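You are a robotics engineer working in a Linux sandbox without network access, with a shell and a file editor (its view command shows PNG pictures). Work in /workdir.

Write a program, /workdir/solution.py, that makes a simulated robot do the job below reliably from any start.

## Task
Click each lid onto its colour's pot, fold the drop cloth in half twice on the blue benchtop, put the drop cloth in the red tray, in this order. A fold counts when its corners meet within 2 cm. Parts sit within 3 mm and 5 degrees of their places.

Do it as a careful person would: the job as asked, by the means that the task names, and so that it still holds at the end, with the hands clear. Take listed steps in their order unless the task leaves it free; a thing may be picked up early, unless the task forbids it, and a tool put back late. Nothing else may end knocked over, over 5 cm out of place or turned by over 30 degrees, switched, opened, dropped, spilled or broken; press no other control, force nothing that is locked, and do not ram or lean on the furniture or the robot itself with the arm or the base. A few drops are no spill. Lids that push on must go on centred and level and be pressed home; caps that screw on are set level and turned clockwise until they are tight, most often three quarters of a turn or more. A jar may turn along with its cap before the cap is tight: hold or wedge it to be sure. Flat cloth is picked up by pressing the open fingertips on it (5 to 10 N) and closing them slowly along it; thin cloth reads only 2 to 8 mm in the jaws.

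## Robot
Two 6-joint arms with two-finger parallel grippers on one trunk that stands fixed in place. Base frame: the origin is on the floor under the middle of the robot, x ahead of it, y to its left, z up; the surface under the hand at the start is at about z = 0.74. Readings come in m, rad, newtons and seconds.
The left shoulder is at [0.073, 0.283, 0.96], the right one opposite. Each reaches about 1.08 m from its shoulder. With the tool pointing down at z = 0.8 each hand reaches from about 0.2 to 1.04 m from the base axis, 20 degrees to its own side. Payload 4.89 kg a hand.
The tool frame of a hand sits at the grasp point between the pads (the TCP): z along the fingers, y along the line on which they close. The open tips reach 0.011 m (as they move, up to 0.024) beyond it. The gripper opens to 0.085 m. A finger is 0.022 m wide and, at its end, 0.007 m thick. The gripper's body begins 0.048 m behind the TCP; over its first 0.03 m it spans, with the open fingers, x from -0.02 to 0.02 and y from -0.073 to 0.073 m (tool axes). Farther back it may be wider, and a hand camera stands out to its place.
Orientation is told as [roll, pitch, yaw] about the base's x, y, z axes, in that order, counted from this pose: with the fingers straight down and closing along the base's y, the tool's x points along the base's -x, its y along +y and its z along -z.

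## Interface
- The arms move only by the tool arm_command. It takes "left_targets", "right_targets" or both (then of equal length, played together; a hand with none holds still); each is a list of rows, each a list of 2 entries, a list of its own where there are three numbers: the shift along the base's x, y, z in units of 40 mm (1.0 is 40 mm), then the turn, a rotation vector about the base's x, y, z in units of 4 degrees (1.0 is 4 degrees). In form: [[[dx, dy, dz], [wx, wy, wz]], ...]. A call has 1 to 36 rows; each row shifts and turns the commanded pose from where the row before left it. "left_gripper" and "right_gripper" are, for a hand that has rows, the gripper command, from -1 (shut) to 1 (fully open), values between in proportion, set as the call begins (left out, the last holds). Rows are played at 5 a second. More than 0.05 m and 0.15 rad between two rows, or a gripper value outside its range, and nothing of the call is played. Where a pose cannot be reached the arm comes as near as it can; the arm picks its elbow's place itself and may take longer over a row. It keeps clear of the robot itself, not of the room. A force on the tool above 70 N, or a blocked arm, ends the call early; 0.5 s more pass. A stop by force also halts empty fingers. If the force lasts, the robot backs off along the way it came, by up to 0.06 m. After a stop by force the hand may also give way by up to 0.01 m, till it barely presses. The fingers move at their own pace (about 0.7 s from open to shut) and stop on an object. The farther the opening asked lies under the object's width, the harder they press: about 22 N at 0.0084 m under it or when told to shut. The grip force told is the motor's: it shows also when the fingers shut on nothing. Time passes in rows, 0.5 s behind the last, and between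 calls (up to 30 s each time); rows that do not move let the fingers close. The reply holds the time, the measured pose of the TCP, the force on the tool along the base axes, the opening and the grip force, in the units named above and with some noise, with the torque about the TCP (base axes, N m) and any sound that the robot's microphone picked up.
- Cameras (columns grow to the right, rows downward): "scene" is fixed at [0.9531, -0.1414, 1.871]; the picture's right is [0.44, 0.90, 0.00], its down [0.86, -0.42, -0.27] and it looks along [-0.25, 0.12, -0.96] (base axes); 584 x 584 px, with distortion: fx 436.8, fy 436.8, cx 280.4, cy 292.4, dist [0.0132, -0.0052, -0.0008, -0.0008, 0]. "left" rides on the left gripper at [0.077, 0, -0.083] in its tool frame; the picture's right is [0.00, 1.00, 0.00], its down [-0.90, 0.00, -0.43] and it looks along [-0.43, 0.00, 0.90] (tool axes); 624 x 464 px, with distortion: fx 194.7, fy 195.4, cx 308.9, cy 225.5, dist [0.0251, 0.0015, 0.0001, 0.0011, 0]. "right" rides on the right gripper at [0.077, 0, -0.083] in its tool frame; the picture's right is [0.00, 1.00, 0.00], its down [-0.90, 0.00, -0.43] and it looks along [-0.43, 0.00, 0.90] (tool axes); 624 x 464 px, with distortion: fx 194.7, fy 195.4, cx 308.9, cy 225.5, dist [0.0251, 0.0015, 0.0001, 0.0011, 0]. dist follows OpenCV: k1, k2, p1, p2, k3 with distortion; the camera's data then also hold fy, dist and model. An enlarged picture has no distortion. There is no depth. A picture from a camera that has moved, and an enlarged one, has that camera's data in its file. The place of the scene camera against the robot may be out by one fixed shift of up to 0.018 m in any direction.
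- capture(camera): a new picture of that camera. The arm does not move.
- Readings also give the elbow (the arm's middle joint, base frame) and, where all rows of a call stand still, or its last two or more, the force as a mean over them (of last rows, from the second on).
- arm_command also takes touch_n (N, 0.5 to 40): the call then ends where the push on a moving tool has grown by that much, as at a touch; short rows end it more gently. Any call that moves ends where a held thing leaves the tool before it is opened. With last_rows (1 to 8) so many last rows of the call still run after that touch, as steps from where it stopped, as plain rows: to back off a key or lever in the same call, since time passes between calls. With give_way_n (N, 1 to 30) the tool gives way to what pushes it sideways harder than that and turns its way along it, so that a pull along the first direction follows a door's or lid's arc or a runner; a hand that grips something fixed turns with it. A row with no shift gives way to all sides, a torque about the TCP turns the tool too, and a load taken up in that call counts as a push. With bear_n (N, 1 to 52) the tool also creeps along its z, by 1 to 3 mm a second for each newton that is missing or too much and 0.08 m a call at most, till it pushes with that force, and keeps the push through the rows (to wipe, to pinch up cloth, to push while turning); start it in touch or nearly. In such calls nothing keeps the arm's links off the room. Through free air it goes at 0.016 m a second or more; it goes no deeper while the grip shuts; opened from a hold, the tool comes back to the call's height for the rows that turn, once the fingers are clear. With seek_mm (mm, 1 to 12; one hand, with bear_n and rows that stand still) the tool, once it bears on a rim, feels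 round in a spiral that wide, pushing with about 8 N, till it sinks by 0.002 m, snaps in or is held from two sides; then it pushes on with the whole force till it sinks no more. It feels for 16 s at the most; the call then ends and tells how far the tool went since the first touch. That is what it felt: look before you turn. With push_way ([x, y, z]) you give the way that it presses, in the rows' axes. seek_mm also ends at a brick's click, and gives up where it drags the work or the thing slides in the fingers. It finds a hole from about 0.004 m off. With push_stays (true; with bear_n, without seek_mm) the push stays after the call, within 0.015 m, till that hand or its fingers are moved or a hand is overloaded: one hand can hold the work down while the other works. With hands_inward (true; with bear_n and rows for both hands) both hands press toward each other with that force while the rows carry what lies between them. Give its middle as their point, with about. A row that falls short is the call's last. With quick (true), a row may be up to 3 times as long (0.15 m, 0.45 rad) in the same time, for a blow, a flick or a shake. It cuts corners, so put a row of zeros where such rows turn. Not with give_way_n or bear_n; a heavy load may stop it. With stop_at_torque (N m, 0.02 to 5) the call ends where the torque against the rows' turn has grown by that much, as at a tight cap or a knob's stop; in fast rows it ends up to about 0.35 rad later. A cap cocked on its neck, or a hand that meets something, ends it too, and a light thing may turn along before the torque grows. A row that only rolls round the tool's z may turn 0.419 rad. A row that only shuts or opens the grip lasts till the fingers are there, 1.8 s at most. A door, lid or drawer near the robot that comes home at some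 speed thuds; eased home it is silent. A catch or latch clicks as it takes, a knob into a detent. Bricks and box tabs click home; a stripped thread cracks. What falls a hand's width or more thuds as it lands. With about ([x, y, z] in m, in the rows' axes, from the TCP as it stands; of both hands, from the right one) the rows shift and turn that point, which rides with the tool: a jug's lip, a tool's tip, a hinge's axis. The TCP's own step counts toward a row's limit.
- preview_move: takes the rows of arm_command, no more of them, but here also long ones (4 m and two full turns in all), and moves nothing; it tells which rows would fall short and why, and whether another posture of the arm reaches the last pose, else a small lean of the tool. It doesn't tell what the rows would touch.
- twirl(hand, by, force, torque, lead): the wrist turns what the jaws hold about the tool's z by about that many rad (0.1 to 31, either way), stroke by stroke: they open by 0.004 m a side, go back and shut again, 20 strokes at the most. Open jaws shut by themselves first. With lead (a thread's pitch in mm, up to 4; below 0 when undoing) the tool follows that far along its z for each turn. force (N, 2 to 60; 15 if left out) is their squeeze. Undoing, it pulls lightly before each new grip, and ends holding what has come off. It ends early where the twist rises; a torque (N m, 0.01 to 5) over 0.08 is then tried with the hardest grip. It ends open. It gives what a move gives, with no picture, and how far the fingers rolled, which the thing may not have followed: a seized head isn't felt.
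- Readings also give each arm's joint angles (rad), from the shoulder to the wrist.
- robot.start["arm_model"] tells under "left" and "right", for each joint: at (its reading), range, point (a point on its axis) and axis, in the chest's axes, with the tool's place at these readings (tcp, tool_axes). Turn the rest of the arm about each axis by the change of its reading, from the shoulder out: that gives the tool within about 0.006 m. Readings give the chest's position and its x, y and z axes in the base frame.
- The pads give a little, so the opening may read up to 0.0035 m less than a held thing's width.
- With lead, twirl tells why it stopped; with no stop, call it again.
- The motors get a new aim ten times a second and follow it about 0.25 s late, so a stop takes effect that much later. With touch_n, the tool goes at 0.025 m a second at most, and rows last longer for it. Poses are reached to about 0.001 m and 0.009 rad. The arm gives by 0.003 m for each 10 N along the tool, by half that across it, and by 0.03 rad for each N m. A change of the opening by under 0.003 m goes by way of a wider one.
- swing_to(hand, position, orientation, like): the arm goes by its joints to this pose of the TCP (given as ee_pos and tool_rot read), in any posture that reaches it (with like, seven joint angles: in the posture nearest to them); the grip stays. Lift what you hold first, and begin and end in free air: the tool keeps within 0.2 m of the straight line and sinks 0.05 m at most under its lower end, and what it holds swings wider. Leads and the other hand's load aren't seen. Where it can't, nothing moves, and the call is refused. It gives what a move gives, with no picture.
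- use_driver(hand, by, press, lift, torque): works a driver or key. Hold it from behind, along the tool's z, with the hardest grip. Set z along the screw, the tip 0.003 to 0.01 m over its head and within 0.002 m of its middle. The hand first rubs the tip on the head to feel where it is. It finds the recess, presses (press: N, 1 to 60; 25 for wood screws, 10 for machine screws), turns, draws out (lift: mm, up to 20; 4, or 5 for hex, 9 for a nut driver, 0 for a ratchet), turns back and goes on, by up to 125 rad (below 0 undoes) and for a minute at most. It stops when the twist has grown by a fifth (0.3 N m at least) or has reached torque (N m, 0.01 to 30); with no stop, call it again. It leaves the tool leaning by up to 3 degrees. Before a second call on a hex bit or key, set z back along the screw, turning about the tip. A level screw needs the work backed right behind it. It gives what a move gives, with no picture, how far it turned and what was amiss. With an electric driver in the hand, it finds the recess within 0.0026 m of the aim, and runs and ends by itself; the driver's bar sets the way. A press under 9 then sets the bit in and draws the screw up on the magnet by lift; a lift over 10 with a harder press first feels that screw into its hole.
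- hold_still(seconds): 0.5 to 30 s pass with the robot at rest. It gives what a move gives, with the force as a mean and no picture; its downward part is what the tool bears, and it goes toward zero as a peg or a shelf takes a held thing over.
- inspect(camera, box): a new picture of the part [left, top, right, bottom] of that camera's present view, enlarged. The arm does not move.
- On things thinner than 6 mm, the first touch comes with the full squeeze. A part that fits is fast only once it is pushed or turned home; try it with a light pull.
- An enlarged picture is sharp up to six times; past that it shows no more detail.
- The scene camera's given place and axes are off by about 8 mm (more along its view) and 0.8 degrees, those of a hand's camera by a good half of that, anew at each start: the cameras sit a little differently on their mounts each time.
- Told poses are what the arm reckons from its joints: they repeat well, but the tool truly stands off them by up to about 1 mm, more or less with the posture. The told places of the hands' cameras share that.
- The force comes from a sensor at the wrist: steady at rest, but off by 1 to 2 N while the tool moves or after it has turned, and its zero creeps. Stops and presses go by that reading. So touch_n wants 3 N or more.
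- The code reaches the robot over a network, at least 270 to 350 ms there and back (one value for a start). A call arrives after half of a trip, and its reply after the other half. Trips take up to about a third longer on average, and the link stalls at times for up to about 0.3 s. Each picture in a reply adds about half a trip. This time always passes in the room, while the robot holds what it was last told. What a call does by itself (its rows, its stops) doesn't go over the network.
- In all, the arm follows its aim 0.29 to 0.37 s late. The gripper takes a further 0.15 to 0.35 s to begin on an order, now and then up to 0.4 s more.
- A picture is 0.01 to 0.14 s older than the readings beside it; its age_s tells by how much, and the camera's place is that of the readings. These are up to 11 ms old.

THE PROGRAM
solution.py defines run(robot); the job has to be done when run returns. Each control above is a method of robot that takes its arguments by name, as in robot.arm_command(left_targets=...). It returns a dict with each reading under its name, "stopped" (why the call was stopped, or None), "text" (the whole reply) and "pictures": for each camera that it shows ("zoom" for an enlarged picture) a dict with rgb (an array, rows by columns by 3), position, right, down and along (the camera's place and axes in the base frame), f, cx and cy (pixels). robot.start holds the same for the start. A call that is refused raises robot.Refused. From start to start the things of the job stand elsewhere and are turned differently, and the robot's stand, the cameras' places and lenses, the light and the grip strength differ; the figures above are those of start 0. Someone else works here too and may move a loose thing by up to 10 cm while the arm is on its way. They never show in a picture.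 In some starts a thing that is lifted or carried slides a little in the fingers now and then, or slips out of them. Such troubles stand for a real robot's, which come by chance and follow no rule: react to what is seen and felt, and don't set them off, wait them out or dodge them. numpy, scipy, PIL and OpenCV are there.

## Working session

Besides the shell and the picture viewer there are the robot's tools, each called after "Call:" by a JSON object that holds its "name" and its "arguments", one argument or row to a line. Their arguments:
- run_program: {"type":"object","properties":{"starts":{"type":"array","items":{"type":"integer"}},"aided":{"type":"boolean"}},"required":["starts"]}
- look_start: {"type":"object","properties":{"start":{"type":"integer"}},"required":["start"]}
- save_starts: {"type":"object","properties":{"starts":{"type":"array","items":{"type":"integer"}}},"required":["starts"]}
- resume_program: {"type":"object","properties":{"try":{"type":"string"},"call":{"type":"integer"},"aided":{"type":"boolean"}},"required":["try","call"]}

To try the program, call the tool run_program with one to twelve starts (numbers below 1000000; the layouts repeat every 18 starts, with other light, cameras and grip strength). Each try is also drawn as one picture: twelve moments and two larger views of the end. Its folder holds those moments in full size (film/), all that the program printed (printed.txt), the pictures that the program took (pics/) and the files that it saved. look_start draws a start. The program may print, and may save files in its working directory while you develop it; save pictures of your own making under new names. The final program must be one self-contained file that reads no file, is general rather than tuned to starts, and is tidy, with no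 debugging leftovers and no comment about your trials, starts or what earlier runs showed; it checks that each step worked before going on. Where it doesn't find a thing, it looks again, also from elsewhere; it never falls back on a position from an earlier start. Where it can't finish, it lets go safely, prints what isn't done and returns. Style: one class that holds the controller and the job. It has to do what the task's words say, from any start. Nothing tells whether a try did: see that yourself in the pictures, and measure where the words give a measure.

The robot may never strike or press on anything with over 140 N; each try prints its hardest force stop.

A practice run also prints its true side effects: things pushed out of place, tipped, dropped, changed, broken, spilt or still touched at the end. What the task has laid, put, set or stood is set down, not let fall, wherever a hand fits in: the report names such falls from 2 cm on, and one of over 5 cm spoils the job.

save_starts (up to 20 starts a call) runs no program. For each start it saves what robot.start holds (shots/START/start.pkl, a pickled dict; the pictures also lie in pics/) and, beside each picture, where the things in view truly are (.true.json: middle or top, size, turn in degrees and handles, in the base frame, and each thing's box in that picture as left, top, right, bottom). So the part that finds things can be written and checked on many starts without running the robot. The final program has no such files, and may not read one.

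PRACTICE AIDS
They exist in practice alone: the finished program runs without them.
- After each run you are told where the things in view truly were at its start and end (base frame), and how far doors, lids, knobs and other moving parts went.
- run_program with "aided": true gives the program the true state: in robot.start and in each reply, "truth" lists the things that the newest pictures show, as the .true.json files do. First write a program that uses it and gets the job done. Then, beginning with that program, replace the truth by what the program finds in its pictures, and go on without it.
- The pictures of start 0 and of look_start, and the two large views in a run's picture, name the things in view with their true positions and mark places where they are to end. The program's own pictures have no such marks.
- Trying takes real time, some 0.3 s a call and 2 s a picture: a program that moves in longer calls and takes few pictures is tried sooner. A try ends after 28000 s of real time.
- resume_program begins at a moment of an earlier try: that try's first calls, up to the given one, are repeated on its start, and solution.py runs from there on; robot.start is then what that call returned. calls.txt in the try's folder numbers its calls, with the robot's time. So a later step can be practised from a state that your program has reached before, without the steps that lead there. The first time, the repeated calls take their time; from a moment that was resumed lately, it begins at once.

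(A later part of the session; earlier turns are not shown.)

View /tmp/m.png

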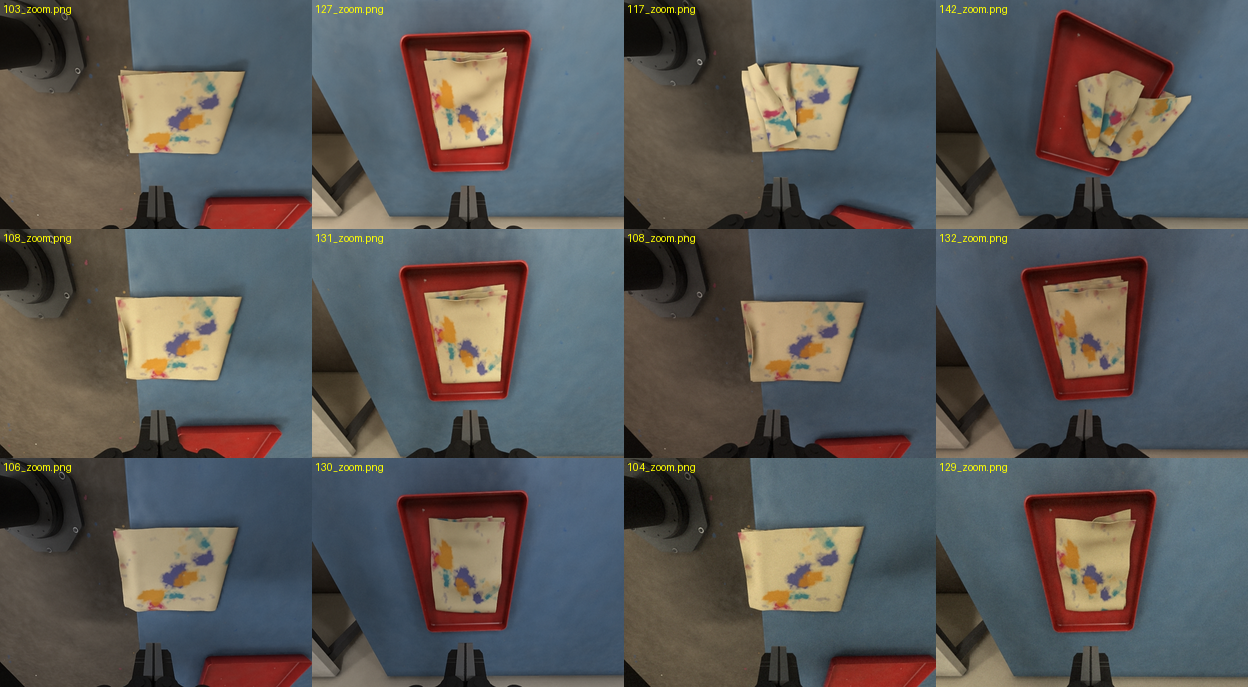

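```bash
cd /workdir && cat mk && wc -l src/*.py && cat src/a_head.py src/a_move.py
```

```text
#!/bin/bash
cd /workdir; cat src/[a-z]_*.py "$@" > solution.py; python3 -m py_compile solution.py && wc -l solution.py
   69 src/a_head.py
   84 src/a_move.py
  248 src/b_see.py
  151 src/c_lids.py
  228 src/d_cloth.py
   13 src/z_run.py
  793 total
"""Click the lids onto their pots, fold the drop cloth twice and lay it in the red tray."""
import cv2
import numpy as np
from scipy import ndimage
from scipy.optimize import least_squares, linear_sum_assignment
from scipy.spatial.transform import Rotation

X, Y, Z = np.eye(3)
SIDE = {"left": 1, "right": -1}
HANDS = tuple(SIDE)

# Sizes of the things and of the hand (m).
BENCH = 0.74
CLOTH_TOP = BENCH + 0.0015
LID_RADIUS, LID_HEIGHT = 0.020, 0.012
PAINT_RADIUS, POT_HEIGHT = 0.0133, 0.0363
SEAT = 0.028                                # a closed lid stands this much higher than a loose one
TRAY_SIZE, TRAY_HEIGHT = (0.28, 0.21), 0.03
GRIP_ALONG = 0.06                           # a folded end is taken this far from its open corner
TIP = 0.0243                                # shut fingertips beyond the TCP
CAMERA = np.array([0.077, 0.0, -0.083])     # hand camera in the tool frame
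BENCH_COLOUR = np.array([92, 122, 156])     # in white light

# Parts of a hand camera's picture that are enlarged.
WIDE = [104, 0, 520, 310]
CLOSE = [162, 70, 462, 294]


def unit(vector):
    return vector / np.linalg.norm(vector)


def level(point, z=BENCH):
    return np.array([point[0], point[1], z])


def turn(axis, degrees):
    return Rotation.from_rotvec(np.radians(degrees) * axis).as_matrix()


def heading(vector):
    return np.degrees(np.arctan2(vector[1], vector[0]))


def outside(corners, point):
    """How far a point lies outside an outline on the bench; negative within it."""
    return -cv2.pointPolygonTest(corners[:, :2].astype(np.float32), (float(point[0]), float(point[1])), True)


def alike(hue, other):
    return np.linalg.norm(hue - other) < 0.24


def attitude(yaw=0.0, lean=0.0):
    """Tool axes with the fingers pointing down, leant forward and then turned about the vertical."""
    return turn(Z, yaw) @ turn(Y, -lean) @ np.diag([-1.0, 1.0, -1.0])


class Job:
    """The controller and the job. A pose is (place of the shut fingertips, tool axes)."""

    def __init__(self, robot):
        self.robot = robot
        self.reply = robot.start
        self.aim = {hand: self.pose(hand) for hand in HANDS}
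        self.mount_error = {camera: np.zeros(6) for camera in ("scene",) + HANDS}
        self.bench = self.cloth = self.tray = None      # corners: near right, near left, far left, far right
        self.pots = []

    # ------------------------------------------------------------------ moving

    def pose(self, hand):
        axes = Rotation.from_euler("xyz", self.reply[hand + "_tool_rot"]).as_matrix() @ attitude()
        return np.array(self.reply[hand + "_ee_pos"]) + TIP * axes[:, 2], axes

    def opening(self, hand):
        return self.reply[hand + "_opening"]

    @staticmethod
    def change(start, end):
        """The TCP's shift (m) and turn (rad) from one pose to another."""
        return (end[0] - start[0] - TIP * (end[1][:, 2] - start[1][:, 2]),
                Rotation.from_matrix(end[1] @ start[1].T).as_rotvec())

    def row(self, start, end):
        shift, twist = self.change(start, end)
        return [(shift / 0.04).tolist(), (np.degrees(twist) / 4).tolist()]

    def stands_at(self, hand, pose):
        shift, twist = self.change(self.pose(hand), pose)
        return np.linalg.norm(shift) < 0.002 and np.linalg.norm(twist) < 0.02

    def play(self, paths, opening=None, **options):
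        """Plays an equally long list of poses for each hand. False if the robot cut it short."""
        for first in range(0, max(map(len, paths.values())), 36):
            call = dict(options)
            for hand, path in paths.items():
                poses = [self.aim[hand]] + path[first:first + 36]
                call[hand + "_targets"] = [self.row(*pair) for pair in zip(poses, poses[1:])]
                if opening is not None:
                    call[hand + "_gripper"] = float(opening / 0.0425 - 1)
            self.reply = self.robot.arm_command(**call)
            cut = bool(self.reply["stopped"]) or "out of reach" in self.reply["text"]
            for hand, path in paths.items():
                last = path[first:first + 36][-1]
                self.aim[hand] = last if not cut and self.stands_at(hand, last) else self.pose(hand)
            if cut:
                return False
        return True

    def move(self, *waypoints, opening=None, step=0.04, rest=0, **options):
        """Goes straight from waypoint to waypoint (each a pose by hand), at most a step in each row."""
        paths = {hand: [self.aim[hand]] for hand in waypoints[0]}
        for waypoint in waypoints:
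            changes = {hand: self.change(path[-1], waypoint[hand]) for hand, path in paths.items()}
            rows = 1 + int(max(max(np.linalg.norm(shift) / step, np.linalg.norm(twist) / 0.13)
                               for shift, twist in changes.values()))
            for hand, path in paths.items():
                place, axes = path[-1]
                path += [(place + part * (waypoint[hand][0] - place),
                          Rotation.from_rotvec(part * changes[hand][1]).as_matrix() @ axes)
                         for part in np.arange(1, rows + 1) / rows]
        return self.play({hand: path[1:] + path[-1:] * rest for hand, path in paths.items()}, opening, **options)

    def shifted(self, hands, shift):
        return {hand: (self.aim[hand][0] + shift, self.aim[hand][1]) for hand in hands}

    def travel(self, poses, opening=None):
        """Moves through free air, above everything on the bench, and comes to rest."""
        def raised(some):
            return {hand: (level(some[hand][0], max(some[hand][0][2], BENCH + 0.06)), some[hand][1]) for hand in poses}

        arrived = self.move(raised(self.aim), raised(poses), poses, opening=opening, rest=1)
        if arrived and not all(self.stands_at(hand, pose) for hand, pose in poses.items()):
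            arrived = self.move(poses, rest=1)
        return arrived

    def park(self, *hands):
        """Takes the hands out of the scene camera's view of the bench."""
        poses = {hand: (np.array([0.42, 0.55 * SIDE[hand], 1.0]), attitude()) for hand in hands}
        poses = {hand: pose for hand, pose in poses.items() if not self.stands_at(hand, pose)}
        if poses:
            self.travel(poses)

    def reaches(self, hand, pose):
        """Whether the arm gets there with a little to spare."""
        farther = pose[0] + 0.012 * X, pose[1]
        reply = self.robot.preview_move(**{hand + "_targets": [self.row(self.aim[hand], farther)]})
        return hand + " hand would fall short" not in reply["text"]

    def least_lean(self, hand, pose_at, leans):
        return next((lean for lean in leans[:-1] if self.reaches(hand, pose_at(lean))), leans[-1])
```

```bash
cd /workdir && cat src/d_cloth.py src/z_run.py
```

```text
    # ------------------------------------------------------------------ cloth

    def holds_cloth(self, *hands):
        return all(self.opening(hand) > 0.001 for hand in hands)

    def set_on(self, poses, opening, force, height):
        """Sets the open fingertips down. Returns for each hand the options that keep it pressing."""
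        short = TIP - np.interp(opening, (0.021, 0.042, 0.051, 0.064, 0.085), (0.0245, 0.0225, 0.021, 0.0182, 0.011))

        def over(height):
            return {hand: (level(place, BENCH + height - short), axes) for hand, (place, axes) in poses.items()}

        if not self.travel(over(height + 0.04), opening):
            raise RuntimeError("the cloth is out of reach")
        self.move(over(height + 0.04), rest=2)
        presses = {hand: {"bear_n": max(1.0, force + self.reply[hand + "_force"][2]), "push_way": [0, 0, -1]}
                   for hand in poses}
        self.move(over(height), step=0.01, rest=1)
        for hand, press in presses.items():
            self.move(self.shifted([hand], 0), rest=1, **press)
        return presses

    def pinch(self, poses, opening, force):
        """Presses the open fingertips down astride an edge and shuts them along the bench."""
        for hand, press in self.set_on(poses, opening, force, 0.002).items():
            self.move(self.shifted([hand], 0), opening=0.0005, rest=1, **press)
        self.move({hand: (self.aim[hand][0] + 0.012 * Z, axes) for hand, (_, axes) in poses.items()},
                  opening=0.0, step=0.005, rest=1)
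        return self.holds_cloth(*poses)

    def let_go(self, hands, outward):
        """Opens the fingers while drawing them off the edge, so that it lies down flat, and lifts them."""
        self.move(self.shifted(hands, 0.021 * outward), opening=0.053, step=0.0075)
        self.move(self.shifted(hands, 0.06 * Z), step=0.02)

    def carry(self, *waypoints, step=0.014, rest=0):
        hands = list(waypoints[0])
        if not self.move(*waypoints, step=step, rest=rest) and self.holds_cloth(*hands):
            self.move(waypoints[-1], step=step, rest=rest)
        if not self.holds_cloth(*hands):
            raise RuntimeError("the cloth slipped out of the fingers")

    def strip_place(self, width):
        """The middle of the folded cloth's open edge: near the bench's front, between tray and pots."""
        front = self.bench[0, 0] + 0.055
        rim = np.concatenate(np.linspace(self.tray, np.roll(self.tray, 1, axis=0), 30))
        right = max(rim[rim[:, 0] < front + 0.19, 1], default=rim[:, 1].max()) + width / 2
        left = min(pot["place"][1] for pot in self.pots) - 0.043 - width / 2
        return level([front, np.clip(left, right + 0.055, right + 0.09)])

    def lower_edge(self, expected, width):
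        """The two corners that already lie on the bench, if the edge between them lies straight."""
        left, right = (self.cloth_corner(self.look(hand, WIDE), expected + side * width / 2 * Y, X, -side * Y, span=0.025)
                       for hand, side in SIDE.items())
        if left is None or right is None or abs(np.linalg.norm(left - right) - width) > 0.012:
            return None
        return left, right

    def fold_once(self):
        """Lifts the cloth by its near edge, lays the hanging half down and brings the held half back over it."""
        inside, from_side, opening = 0.034, 0.035, 0.042
        self.tray = self.search(self.find_tray, "the tray", "right", self.tray)
        for _ in range(4):
            self.cloth = self.search(self.find_cloth, "the cloth", "right", self.cloth)
            u, v, depth, width = self.frame(self.cloth)
            corners = {"right": self.cloth[0], "left": self.cloth[1]}
            if self.pinch({hand: (corners[hand] + (inside - opening / 2) * u - side * from_side * v,
                                  attitude(heading(u) - 90 * side)) for hand, side in SIDE.items()}, opening, 7):
                break
            self.let_go(HANDS, -u)
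            self.park("left")
        else:
            raise RuntimeError("the cloth's edge could not be picked up")
        left, right = (self.aim[hand][0] for hand in HANDS)
        span, hang = np.linalg.norm(left - right) - 0.004, depth - inside

        def both(middle, u, forward, height, lean=0.0):
            v = np.cross(Z, u)
            return {hand: (level(middle, BENCH + height) + forward * u + side * span / 2 * v,
                           turn(v, -lean) @ attitude(heading(u) - 90 * side)) for hand, side in SIDE.items()}

        start, edge = (left + right) / 2, self.strip_place(width)
        self.carry(both(start, u, 0.02, 0.1), both(start, u, 0.02, hang + 0.02), step=0.025)
        for _ in range(3):
            self.carry(*(both(edge, X, *point) for point in ((-0.11, hang + 0.02), (-0.11, hang - 0.04), (0.08, hang - 0.04),
                                                             (0.18, hang - 0.13, 15), (0.14, 0.11, 10))), rest=1)
            ends = self.lower_edge(edge, width)
            if ends is not None:
                break
            self.carry(both(edge, X, 0.06, hang + 0.02))
        else:
            raise RuntimeError("the cloth's lower half would not lie flat")
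        edge, u = np.mean(ends, axis=0), np.cross(unit(ends[0] - ends[1]), Z)
        self.carry(*(both(edge, u, inside - 0.002 + forward, height)
                     for forward, height in ((0.05, 0.075), (0.01, 0.04), (0, 0.028))), step=0.012, rest=1)
        self.let_go(HANDS, -u)
        self.park("left")
        self.check_fold(edge + depth / 4 * u, depth / 2, width)

    def check_fold(self, middle, depth, width):
        """Corners that miss each other make the outline larger than half the cloth."""
        self.cloth = self.search(self.find_cloth, "the cloth", "right", middle[None])
        sides = np.linalg.norm(self.cloth - np.roll(self.cloth, 1, axis=0), axis=1)
        if np.abs(sides - [depth, width, depth, width]).max() > 0.025:
            raise RuntimeError("the cloth's corners do not meet")

    def take_end(self, hand, corner, u, inward, inside, force):
        """Picks up all layers of a folded end. Returns the gripped spot's place on the bench, or None."""
        upright, outward_down, opening = attitude(heading(u)), np.cross(inward, Z), inside + 0.009
        place = corner + GRIP_ALONG * u + (inside - opening / 2) * inward
        if self.pinch({hand: (place, turn(outward_down, 3.5) @ upright)}, opening, force):
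            place = level(self.aim[hand][0])
            self.move({hand: (place + 0.02 * inward + 0.055 * Z, upright)},
                      {hand: (place + 0.07 * inward + 0.085 * Z, upright)}, step=0.014, rest=1)
            spot = place - (GRIP_ALONG - 0.022) * u + 0.005 * inward
            if self.holds_cloth(hand) and self.bare_share(hand, spot, u) > 0.7:
                return place
            self.move({hand: (place + 0.02 * inward + 0.05 * Z, upright)},
                      {hand: (place + 0.025 * Z, upright)}, step=0.014)
        self.let_go([hand], -inward)
        return None

    def bare_share(self, hand, spot, u):
        return self.surfaces(self.look(hand), self.grid(level(spot), 0.01, 0.01, 0.001, u))["bench"].mean()

    def fold_again(self):
        """Carries the strip's left end over to its right end."""
        inside = 0.04
        for attempt in range(4):
            u, v, depth, width = self.frame(self.cloth)
            far_end = self.cloth[1] + GRIP_ALONG * u + 0.06 * Z, turn(u, -3.5) @ attitude(heading(u))
            hand = "right" if self.reaches("right", far_end) else "left"
            self.park(*set(HANDS) - {hand})
            start = self.take_end(hand, self.cloth[1], u, -v, inside, 8 + 4 * attempt)
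            if start is not None:
                break
            self.cloth = self.search(self.find_cloth, "the cloth", hand, self.cloth)
        else:
            raise RuntimeError("the two layers could not be picked up together")

        def arc(corner, first, last):
            way = corner + (GRIP_ALONG - 0.004) * u + (inside + 0.004) * v - start
            poses = [(start + way * (0.25 * (1 - np.cos(np.pi * t)) + 0.5 * t)
                      + Z * (0.012 + 0.013 * t + 0.42 * np.linalg.norm(way) * np.sin(np.pi * t)),
                      turn(u, roll * np.interp(t, (0.3, 0.8), (0, 1))) @ attitude(heading(u)))
                     for t in np.arange(first, last + 0.01, 0.04)]
            self.carry(*({hand: pose} for pose in poses), step=0.025, rest=1)

        corner = self.cloth[0] + (inside / 2) * v
        roll = self.least_lean(hand, lambda roll: (corner + GRIP_ALONG * u + inside * v + 0.07 * Z,
                                                   turn(u, roll) @ attitude(heading(u))), (20, 10, 0, -10, -20))
        arc(corner, 0.36, 0.6)
        seen = self.cloth_corner(self.look(hand), corner, v, u, span=0.03)
        corner = corner if seen is None else seen
        arc(corner, 0.64, 1.0)
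        self.move(self.shifted([hand], 0), opening=0.035)
        self.move(self.shifted([hand], 0.01 * Z - 0.025 * v), self.shifted([hand], 0.06 * Z - 0.04 * v), step=0.012)
        self.park("left")
        self.check_fold(corner + depth / 2 * u + width / 4 * v, depth, width / 2)

    def slide(self, hand, middle, yaw, goal):
        """Slides the folded cloth under the spread fingertips until its length points straight ahead."""
        press = self.set_on({hand: (middle, attitude(yaw))}, 0.08, 8, 0.008)[hand]
        start = self.aim[hand][0]
        rows = 2 + int(max(np.linalg.norm(goal - middle) / 0.008, abs(yaw + 90) / 3))
        self.play({hand: [(start + part * (goal - middle), attitude(yaw - part * (yaw + 90)))
                          for part in np.minimum(np.arange(1, rows + 3) / rows, 1)]}, **press)
        self.move(self.shifted([hand], 0.05 * Z), step=0.015)

    def slide_over_edge(self, hand, overhang):
        """Turns the folded cloth's open end to the robot and lets it stand out over the bench's front."""
        u, v, depth, width = self.frame(self.cloth)
        open_end, inward = self.cloth[[0, 3]].mean(axis=0), v
        y = max(open_end[1] + width / 2 + 0.02, -0.16)
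        for _ in range(4):
            self.slide(hand, open_end + 0.09 * inward, heading(inward) - 90, level([self.bench[0, 0] - overhang + 0.09, y]))
            picture = self.look_by_hand(hand, [self.bench[0, 0] + 0.04, y], 0.3, -90)
            self.find_front(picture, y)
            self.cloth = self.find_cloth(picture)
            open_end, inward = self.cloth[:2].mean(axis=0), self.frame(self.cloth)[0]
            if abs(self.bench[0, 0] - overhang - open_end[0]) < 0.004 and abs(heading(inward)) < 4:
                return

    def clamp(self, hand, place):
        """Takes what stands out over the bench's front between the fingers, one below and one above it."""
        def pose(lean, back=0.0, rise=0.0):
            return place - back * X + rise * Z, turn(Y, -lean) @ attitude(-90)

        lean = self.least_lean(hand, lambda lean: pose(lean, 0.06), (65, 60, 55, 50, 45))
        self.travel({hand: pose(lean, 0.04)}, 0.07)
        self.move({hand: pose(lean)}, step=0.01, rest=1)
        self.move({hand: pose(lean)}, opening=0.0)
        self.move({hand: pose(lean, 0.0, 0.012)}, step=0.005, rest=1)
        return lean

    def put_in_tray(self, overhang=0.025, along=0.058, end_lean=20):
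        """Lifts the folded cloth by its open end and lays it down lengthwise in the tray."""
        hand = "right"
        self.tray = self.search(self.find_tray, "the tray", hand, self.tray)
        self.slide_over_edge(hand, overhang)
        _, _, length, breadth = self.frame(self.cloth)
        start = np.array([self.bench[0, 0] - 0.001, self.cloth[1, 1] - along, BENCH + 0.005])
        lean = self.clamp(hand, start)
        hang = length - overhang
        self.carry(*({hand: (start + forward * X + height * Z, turn(Y, -lean * part) @ attitude(-90))}
                     for forward, height, part in ((0.02, 0.06, 0.6), (0.09, hang + 0.07, 0))), rest=1)

        def over_tray(forward, height, lean):
            way, across, depth, width = self.frame(self.tray)
            u = way if depth > width else across
            v = np.cross(Z, u)
            place = self.tray.mean(axis=0) + (breadth / 2 - along) * v + (overhang - length / 2 + forward) * u
            return place + height * Z, turn(v, -lean) @ attitude(heading(u) - 90)

        def within_reach(forward, height, lean):
            lean = self.least_lean(hand, lambda lean: over_tray(forward, height, lean), range(lean, 51, 10))
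            return {hand: over_tray(forward, height, lean)}

        self.carry(within_reach(hang, hang + 0.07, 20), rest=1)
        seen = self.find_tray(self.look(hand))
        self.tray = self.tray if seen is None else seen
        self.carry(*(within_reach(*point) for point in ((hang, hang + 0.07, 20), (hang - 0.01, hang + 0.02, 20),
                                                        (hang - 0.06, hang - 0.02, 20), (0.01, 0.04, end_lean), (0, 0.025, end_lean))), rest=1)
        self.let_go([hand], -unit(level(self.aim[hand][1][:, 1], 0)))
        self.cloth = self.search(self.find_cloth, "the cloth", hand, self.tray)
        if max(outside(self.tray, corner) for corner in self.cloth) > 0.005:
            raise RuntimeError("the cloth lies over the tray's rim")

    # ------------------------------------------------------------------ the job

    def run(self):
        self.survey()
        self.close_pots()
        self.fold_once()
        self.fold_again()
        self.put_in_tray()
        self.park(*HANDS)


def run(robot):
    Job(robot).run()
```

```bash
cd /workdir && cat src/b_see.py
```

```text
    # ------------------------------------------------------------------ pictures

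    def look(self, camera, part=None):
        if part is None:
            return self.prepare(camera, self.robot.capture(camera=camera)["pictures"][camera])
        return self.prepare(camera, self.robot.inspect(camera=camera, box=part)["pictures"]["zoom"])

    def look_from_above(self, middle, half):
        """The scene camera's enlarged picture of a square of the bench."""
        whole = dict(self.robot.start["pictures"]["scene"], camera="scene", mount=np.eye(3))
        columns, rows = self.project(whole, self.grid(level(middle), half, half, half))
        size = np.array(np.shape(whole["rgb"])[1::-1])
        first = np.clip([columns.min(), rows.min()], 0, size - 100)
        last = np.clip([columns.max(), rows.max()], 100, size)
        return self.look("scene", [int(side) for side in (*first, *last)])

    def look_by_hand(self, hand, target, distance, yaw=0.0):
        """Brings the hand's camera before the target, with the fingers shut and out of the way."""
        def pose(lean):
            axes = attitude(yaw, lean)
            return level(target) - distance * attitude(yaw, lean + 8)[:, 2] + axes @ (TIP * Z - CAMERA), axes

        self.travel({hand: pose(self.least_lean(hand, pose, (12, 22, 32)))}, 0.0)
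        return self.look(hand, WIDE)

    def prepare(self, camera, picture):
        """Adds what later steps need: the mount's axes and log colours relative to the bench's."""
        log = np.log(cv2.GaussianBlur(np.asarray(picture["rgb"], np.float32), (0, 0), 0.6) + 8)
        some = cv2.blur(log, (3, 3))[::3, ::3].reshape(-1, 3)
        blueness = some[:, 2] - some[:, 0]
        counts, steps = np.histogram(blueness, np.arange(0, 0.75, 0.02), weights=np.exp(8 * blueness.clip(0, 0.3)))
        commonest = steps[np.argmax(ndimage.gaussian_filter1d(counts, 1))] + 0.01
        apart = np.abs(blueness - commonest)
        bench = np.median(some[apart <= apart.min() + 0.04], axis=0)
        mount = self.pose(camera)[1] if camera in HANDS else np.eye(3)
        return dict(picture, camera=camera, mount=mount, tone=log - bench)

    def viewpoint(self, picture):
        """The camera's place and axes (as rows), with the error of its mount taken out."""
        shift, twist = self.mount_error[picture["camera"]].reshape(2, 3) @ picture["mount"].T
        axes = np.array([picture["right"], picture["down"], picture["along"]])
        return picture["position"] + shift, Rotation.from_rotvec(twist).apply(axes)

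    def project(self, picture, points):
        eye, axes = self.viewpoint(picture)
        local = (points - eye) @ axes.T
        depth = np.maximum(local[..., 2], 1e-3)
        x, y = np.clip(local[..., 0] / depth, -4, 4), np.clip(local[..., 1] / depth, -4, 4)
        k1, k2, p1, p2, k3 = picture.get("dist", np.zeros(5))
        r2 = x * x + y * y
        radial = 1 + r2 * (k1 + r2 * (k2 + r2 * k3))
        x, y = (x * radial + 2 * p1 * x * y + p2 * (r2 + 2 * x * x),
                y * radial + 2 * p2 * x * y + p1 * (r2 + 2 * y * y))
        return picture["cx"] + picture["f"] * x, picture["cy"] + picture.get("fy", picture["f"]) * y

    def tones(self, picture, points):
        """The colours seen at a two-dimensional array of points; NaN outside the picture."""
        columns, rows = self.project(picture, points)
        return cv2.remap(picture["tone"], columns.astype(np.float32), rows.astype(np.float32),
                         cv2.INTER_LINEAR, borderValue=(np.nan,) * 3)

    @staticmethod
    def grid(middle, half_u, half_v, step, u=X):
        """A level array of points: rows advance along u, columns to its left."""
        along, across = (step * np.arange(-round(half / step), round(half / step) + 1) for half in (half_u, half_v))
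        return middle + along[:, None, None] * u + across[None, :, None] * np.cross(Z, u)

    def fit_mounts(self, pictures, middle):
        """Finds the mount errors at which all pictures agree on where the cloth's paint spots lie."""
        step, patch, search = 0.001, 18, 40
        points = self.grid(level(middle, CLOTH_TOP), 0.19, 0.24, step)
        flats = [cv2.GaussianBlur(np.nan_to_num(self.tones(p, points)), (0, 0), 1.2) for p in pictures]
        border = patch + search
        inner = flats[0].mean(axis=2)[border:-border, border:-border]
        sightings = []
        for spot, (j, i) in enumerate(cv2.goodFeaturesToTrack(inner, 60, 0.01, 22, blockSize=15)[:, 0].astype(int) + border):
            template = flats[0][i - patch:i + patch + 1, j - patch:j + patch + 1]
            for index, flat in enumerate(flats):
                match = cv2.matchTemplate(flat[i - border:i + border + 1, j - border:j + border + 1],
                                          template, cv2.TM_CCOEFF_NORMED)
                if match.max() > 0.9:
                    sightings.append((spot, index, points[i, j] + step * level(self.summit(match) - search, 0)))
        spots, indices, places = map(np.array, zip(*sightings))
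        cameras = list(self.mount_error)
        owner = np.array([cameras.index(pictures[k]["camera"]) for k in indices])
        mounts = np.array([pictures[k]["mount"] for k in indices])
        eyes = np.array([pictures[k]["position"] for k in indices])
        usual = np.outer([1.0, 0.6, 0.6], [0.01] * 3 + [0.012] * 3)

        def disagreement(scaled):
            errors = (scaled.reshape(3, 6) * usual)[owner]
            origins = eyes + np.einsum("nij,nj->ni", mounts, errors[:, :3])
            rays = Rotation.from_rotvec(np.einsum("nij,nj->ni", mounts, errors[:, 3:])).apply(places - eyes)
            hits = (origins + rays * ((CLOTH_TOP - origins[:, 2]) / rays[:, 2])[:, None])[:, :2]
            means = np.column_stack([np.bincount(spots, c) / np.bincount(spots) for c in hits.T])
            return np.r_[(hits - means[spots]).ravel() / 0.0005, scaled]

        rough = least_squares(disagreement, np.zeros(18), loss="soft_l1")
        fine = least_squares(disagreement, rough.x, loss="cauchy")
        self.mount_error = dict(zip(cameras, fine.x.reshape(3, 6) * usual))
        agreeing = np.linalg.norm(fine.fun[:-18].reshape(-1, 2), axis=1) < 2
        return np.bincount(indices[agreeing], minlength=len(pictures)).min() >= 8

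    @staticmethod
    def summit(score):
        """The row and column of the highest score, to a fraction of a cell."""
        i, j = np.clip(np.unravel_index(np.argmax(score), score.shape), 1, np.array(score.shape) - 2)
        lines = np.array([score[i - 1:i + 2, j], score[i, j - 1:j + 2]])
        bend = np.maximum(2 * lines[:, 1] - lines[:, 0] - lines[:, 2], 1e-9)
        return np.array([i, j]) + np.clip((lines[:, 2] - lines[:, 0]) / (2 * bend), -1, 1)

    # ------------------------------------------------------------------ finding lids and pots

    @staticmethod
    def unshaded(tone):
        """A colour with its brightness played down, so that shade counts for little."""
        return tone - 0.7 * tone.mean(axis=-1, keepdims=True)

    @staticmethod
    def hue(tone):
        """A unit vector for a strong colour and about zero for black, whatever the sheen on it."""
        colour = np.exp(tone) * BENCH_COLOUR
        chroma = colour - colour.mean()
        return chroma / max(np.linalg.norm(chroma), 40)

    def circles(self, picture, middle, half, radius):
        """Rough middles of round outlines of this radius, at the height of the given middle."""
        step = 0.0015
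        points = self.grid(middle, half, half, step)
        flat = cv2.GaussianBlur(np.nan_to_num(self.unshaded(self.tones(picture, points))), (0, 0), 0.8)
        du, dv = np.gradient(flat, axis=(0, 1))
        uu, vv, uv = (du * du).sum(axis=2), (dv * dv).sum(axis=2), (du * dv).sum(axis=2)
        offsets = self.grid(np.zeros(3), radius + 0.004, radius + 0.004, step)
        ring = np.exp(-((np.linalg.norm(offsets, axis=2) - radius) / step) ** 2)
        angle = 2 * np.arctan2(offsets[..., 1], offsets[..., 0])
        score = sum(cv2.filter2D(part / (uu + vv + 0.002), -1, ring * wave(angle) / ring.sum())
                    for part, wave in ((uu - vv, np.cos), (2 * uv, np.sin)))
        peaks = (score > 0.4) & (score == ndimage.maximum_filter(score, round(2 * radius / step)))
        return points[peaks][np.argsort(-score[peaks])]

    def fit_disc(self, picture, top, radius, height=0.0):
        """Fits the outline of a standing cylinder of one colour: (middle of its top, colour, share seen)."""
        angles = np.radians(np.arange(0, 360, 5))
        normals = np.column_stack([np.cos(angles), np.sin(angles), 0 * angles])
        eye = self.viewpoint(picture)[0]
        for span in (0.005, 0.0025):
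            inside = np.nan_to_num(self.tones(picture, top + normals[:, None] * np.linspace(0.2, 0.75, 6)[:, None] * radius))
            tone = np.median(inside, axis=(0, 1))
            facing = normals @ (eye - top) > radius
            radii = radius + span * np.linspace(-1.5, 1.5, 31)
            rays = (top - height * facing[:, None] * Z)[:, None] + normals[:, None] * radii[:, None]
            change = np.nan_to_num(self.unshaded(self.tones(picture, rays) - tone))
            outside = change[np.arange(len(rays)), 18 + np.linalg.norm(change[:, 18:], axis=2).argmax(axis=1)]
            beyond = np.clip(np.einsum("nrc,nc->nr", change, outside) / ((outside ** 2).sum(axis=1)[:, None] + 0.01), 0, 1)
            rise = ndimage.gaussian_filter1d(beyond, 1.5, axis=1, order=1).clip(0)
            shifts = self.grid(np.zeros(3), span, span, span / 10)
            score = sum(np.interp(radius + shifts @ normal, radii, row) for normal, row in zip(normals, rise))
            top = top + level(self.summit(score) - 10, 0) * span / 10
        edged = np.mean(beyond[:, 15:24].max(axis=1) - beyond[:, :8].max(axis=1) > 0.5)
        even = np.mean(np.linalg.norm((np.exp(inside) - np.exp(tone)) * BENCH_COLOUR, axis=2) < 25)
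        return top, self.hue(tone), edged * even

    # ------------------------------------------------------------------ finding bench, cloth and tray

    def surfaces(self, picture, points):
        """Masks that tell what is seen at the points."""
        tone = cv2.GaussianBlur(self.tones(picture, points), (3, 3), 0)
        light, warm, red = tone.mean(axis=2), tone[..., 0] - tone[..., 2], tone[..., 0] - tone[..., 1]
        tinge = red - 0.52 * warm               # zero from the bench's blue through its glare to white
        bench = (np.abs(tinge) < 0.06) & (warm > -0.15) & (warm < 0.38) & (light > -0.9)
        tray = (red > 0.85) & (red > 0.72 * warm) & (light < 0.25)
        cream = (light > 0.05) & (warm > 0.47) & (tinge < -0.02) & (np.abs(red - 0.31) < 0.17)
        paint = (light > -0.3) & (np.abs(tinge) > 0.06) | (light > 0.1) & (warm > 0.64)
        return {"bench": bench, "tray": tray, "cream": cream, "cloth": cream | paint & ~tray}

    @staticmethod
    def box(mask, points, least_area):
        """The rectangle round a mask's main parts (near right, near left, far left, far right), or None."""
        labels, count = ndimage.label(ndimage.binary_opening(mask, np.ones((3, 3))))
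        areas = np.bincount(labels.ravel())[1:] * np.sum((points[1, 0] - points[0, 0]) ** 2)
        if count == 0 or areas.max() < least_area:
            return None
        kept = points[np.isin(labels, 1 + np.flatnonzero(areas > 0.15 * areas.max()))]
        corners = cv2.boxPoints(cv2.minAreaRect(kept[:, :2].astype(np.float32)))
        order = np.argsort([-heading(c) for c in corners - corners.mean(axis=0)])
        corners = np.array([level(c) for c in corners[order]])
        return np.roll(corners, -np.argmax([unit(side)[1] for side in np.roll(corners, -1, axis=0) - corners]), axis=0)

    @staticmethod
    def frame(corners):
        """A four-sided outline's forward and leftward axes, its depth and its width."""
        across = corners[1] + corners[2] - corners[0] - corners[3]
        u = np.cross(unit(across), Z)
        return u, unit(across), (corners[2] + corners[3] - corners[0] - corners[1]) @ u / 2, np.linalg.norm(across) / 2

    def cloth_corner(self, picture, corner, way_a, way_b, span=0.015):
        """A corner from the two edges that run away from it along the given ways, or None."""
        for inward, along in ((way_a, way_b), (way_b, way_a), (way_a, way_b)):
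            points = self.grid(level(corner, CLOTH_TOP) + 0.04 * along, span + 0.005, 0.03, 0.001, -inward)
            share = self.surfaces(picture, points)["cloth"].mean(axis=1)
            edge = int(np.argmax(np.cumsum(share - 0.4)))
            if not 2 < edge < len(share) - 3:
                return None
            corner = corner - inward * 0.001 * (edge + 1 - len(share) // 2)
        return corner

    def find_bench(self, picture):
        """The corners of the bench, which the robot faces squarely."""
        points = self.grid(level([1.0, 0.0]), 0.7, 1.1, 0.004)
        blue = self.surfaces(picture, points)["bench"]
        if blue.mean() < 0.05:
            return None
        rows, columns = (np.flatnonzero(count > 0.3 * count.max())[[0, -1]] for count in (blue.sum(axis=1), blue.sum(axis=0)))
        return points[rows[[0, 0, 1, 1]], columns[[0, 1, 1, 0]]]

    def find_front(self, picture, y):
        """Sets the bench's front edge exactly, from a near picture of it."""
        points = self.grid(level([self.bench[0, 0], y]), 0.03, 0.2, 0.001)
        share = self.surfaces(picture, points)["bench"].mean(axis=1)
        if share.max() > 0.1 > 2 * share.min():
            self.bench[:2, 0] = points[np.argmax(share > share.max() / 2), 0, 0]

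    def find_cloth(self, picture):
        """The corners of the cloth, open or folded, if all of it is in view."""
        points = self.bench_grid(CLOTH_TOP)
        corners = self.box(self.surfaces(picture, points)["cream"], points, 0.008)
        if corners is None or not self.in_view(picture, corners):
            return None
        fine = [self.cloth_corner(picture, c, unit(corners[k - 1] - c), unit(corners[k - 3] - c))
                for k, c in enumerate(corners)]
        return np.array([c if f is None else f for c, f in zip(corners, fine)])

    def find_tray(self, picture):
        """The tray's corners. What looks red both at its foot and at its rim is its footprint."""
        foot, rim = self.bench_grid(BENCH + 0.004), self.bench_grid(BENCH + TRAY_HEIGHT)
        corners = self.box(self.surfaces(picture, foot)["tray"] & self.surfaces(picture, rim)["tray"], foot, 0.006)
        if corners is None or np.abs(np.sort(self.frame(corners)[2:]) - np.sort(TRAY_SIZE)).max() > 0.02:
            return None
        return corners

    def bench_grid(self, z):
        u, _, depth, width = self.frame(self.bench)
        return self.grid(level(self.bench.mean(axis=0), z), depth / 2 + 0.05, width / 2 + 0.1, 0.002, u)

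    def in_view(self, picture, corners):
        middle = corners.mean(axis=0)
        return bool(np.isfinite(self.tones(picture, middle + 1.02 * (corners - middle)[None])).all())
```

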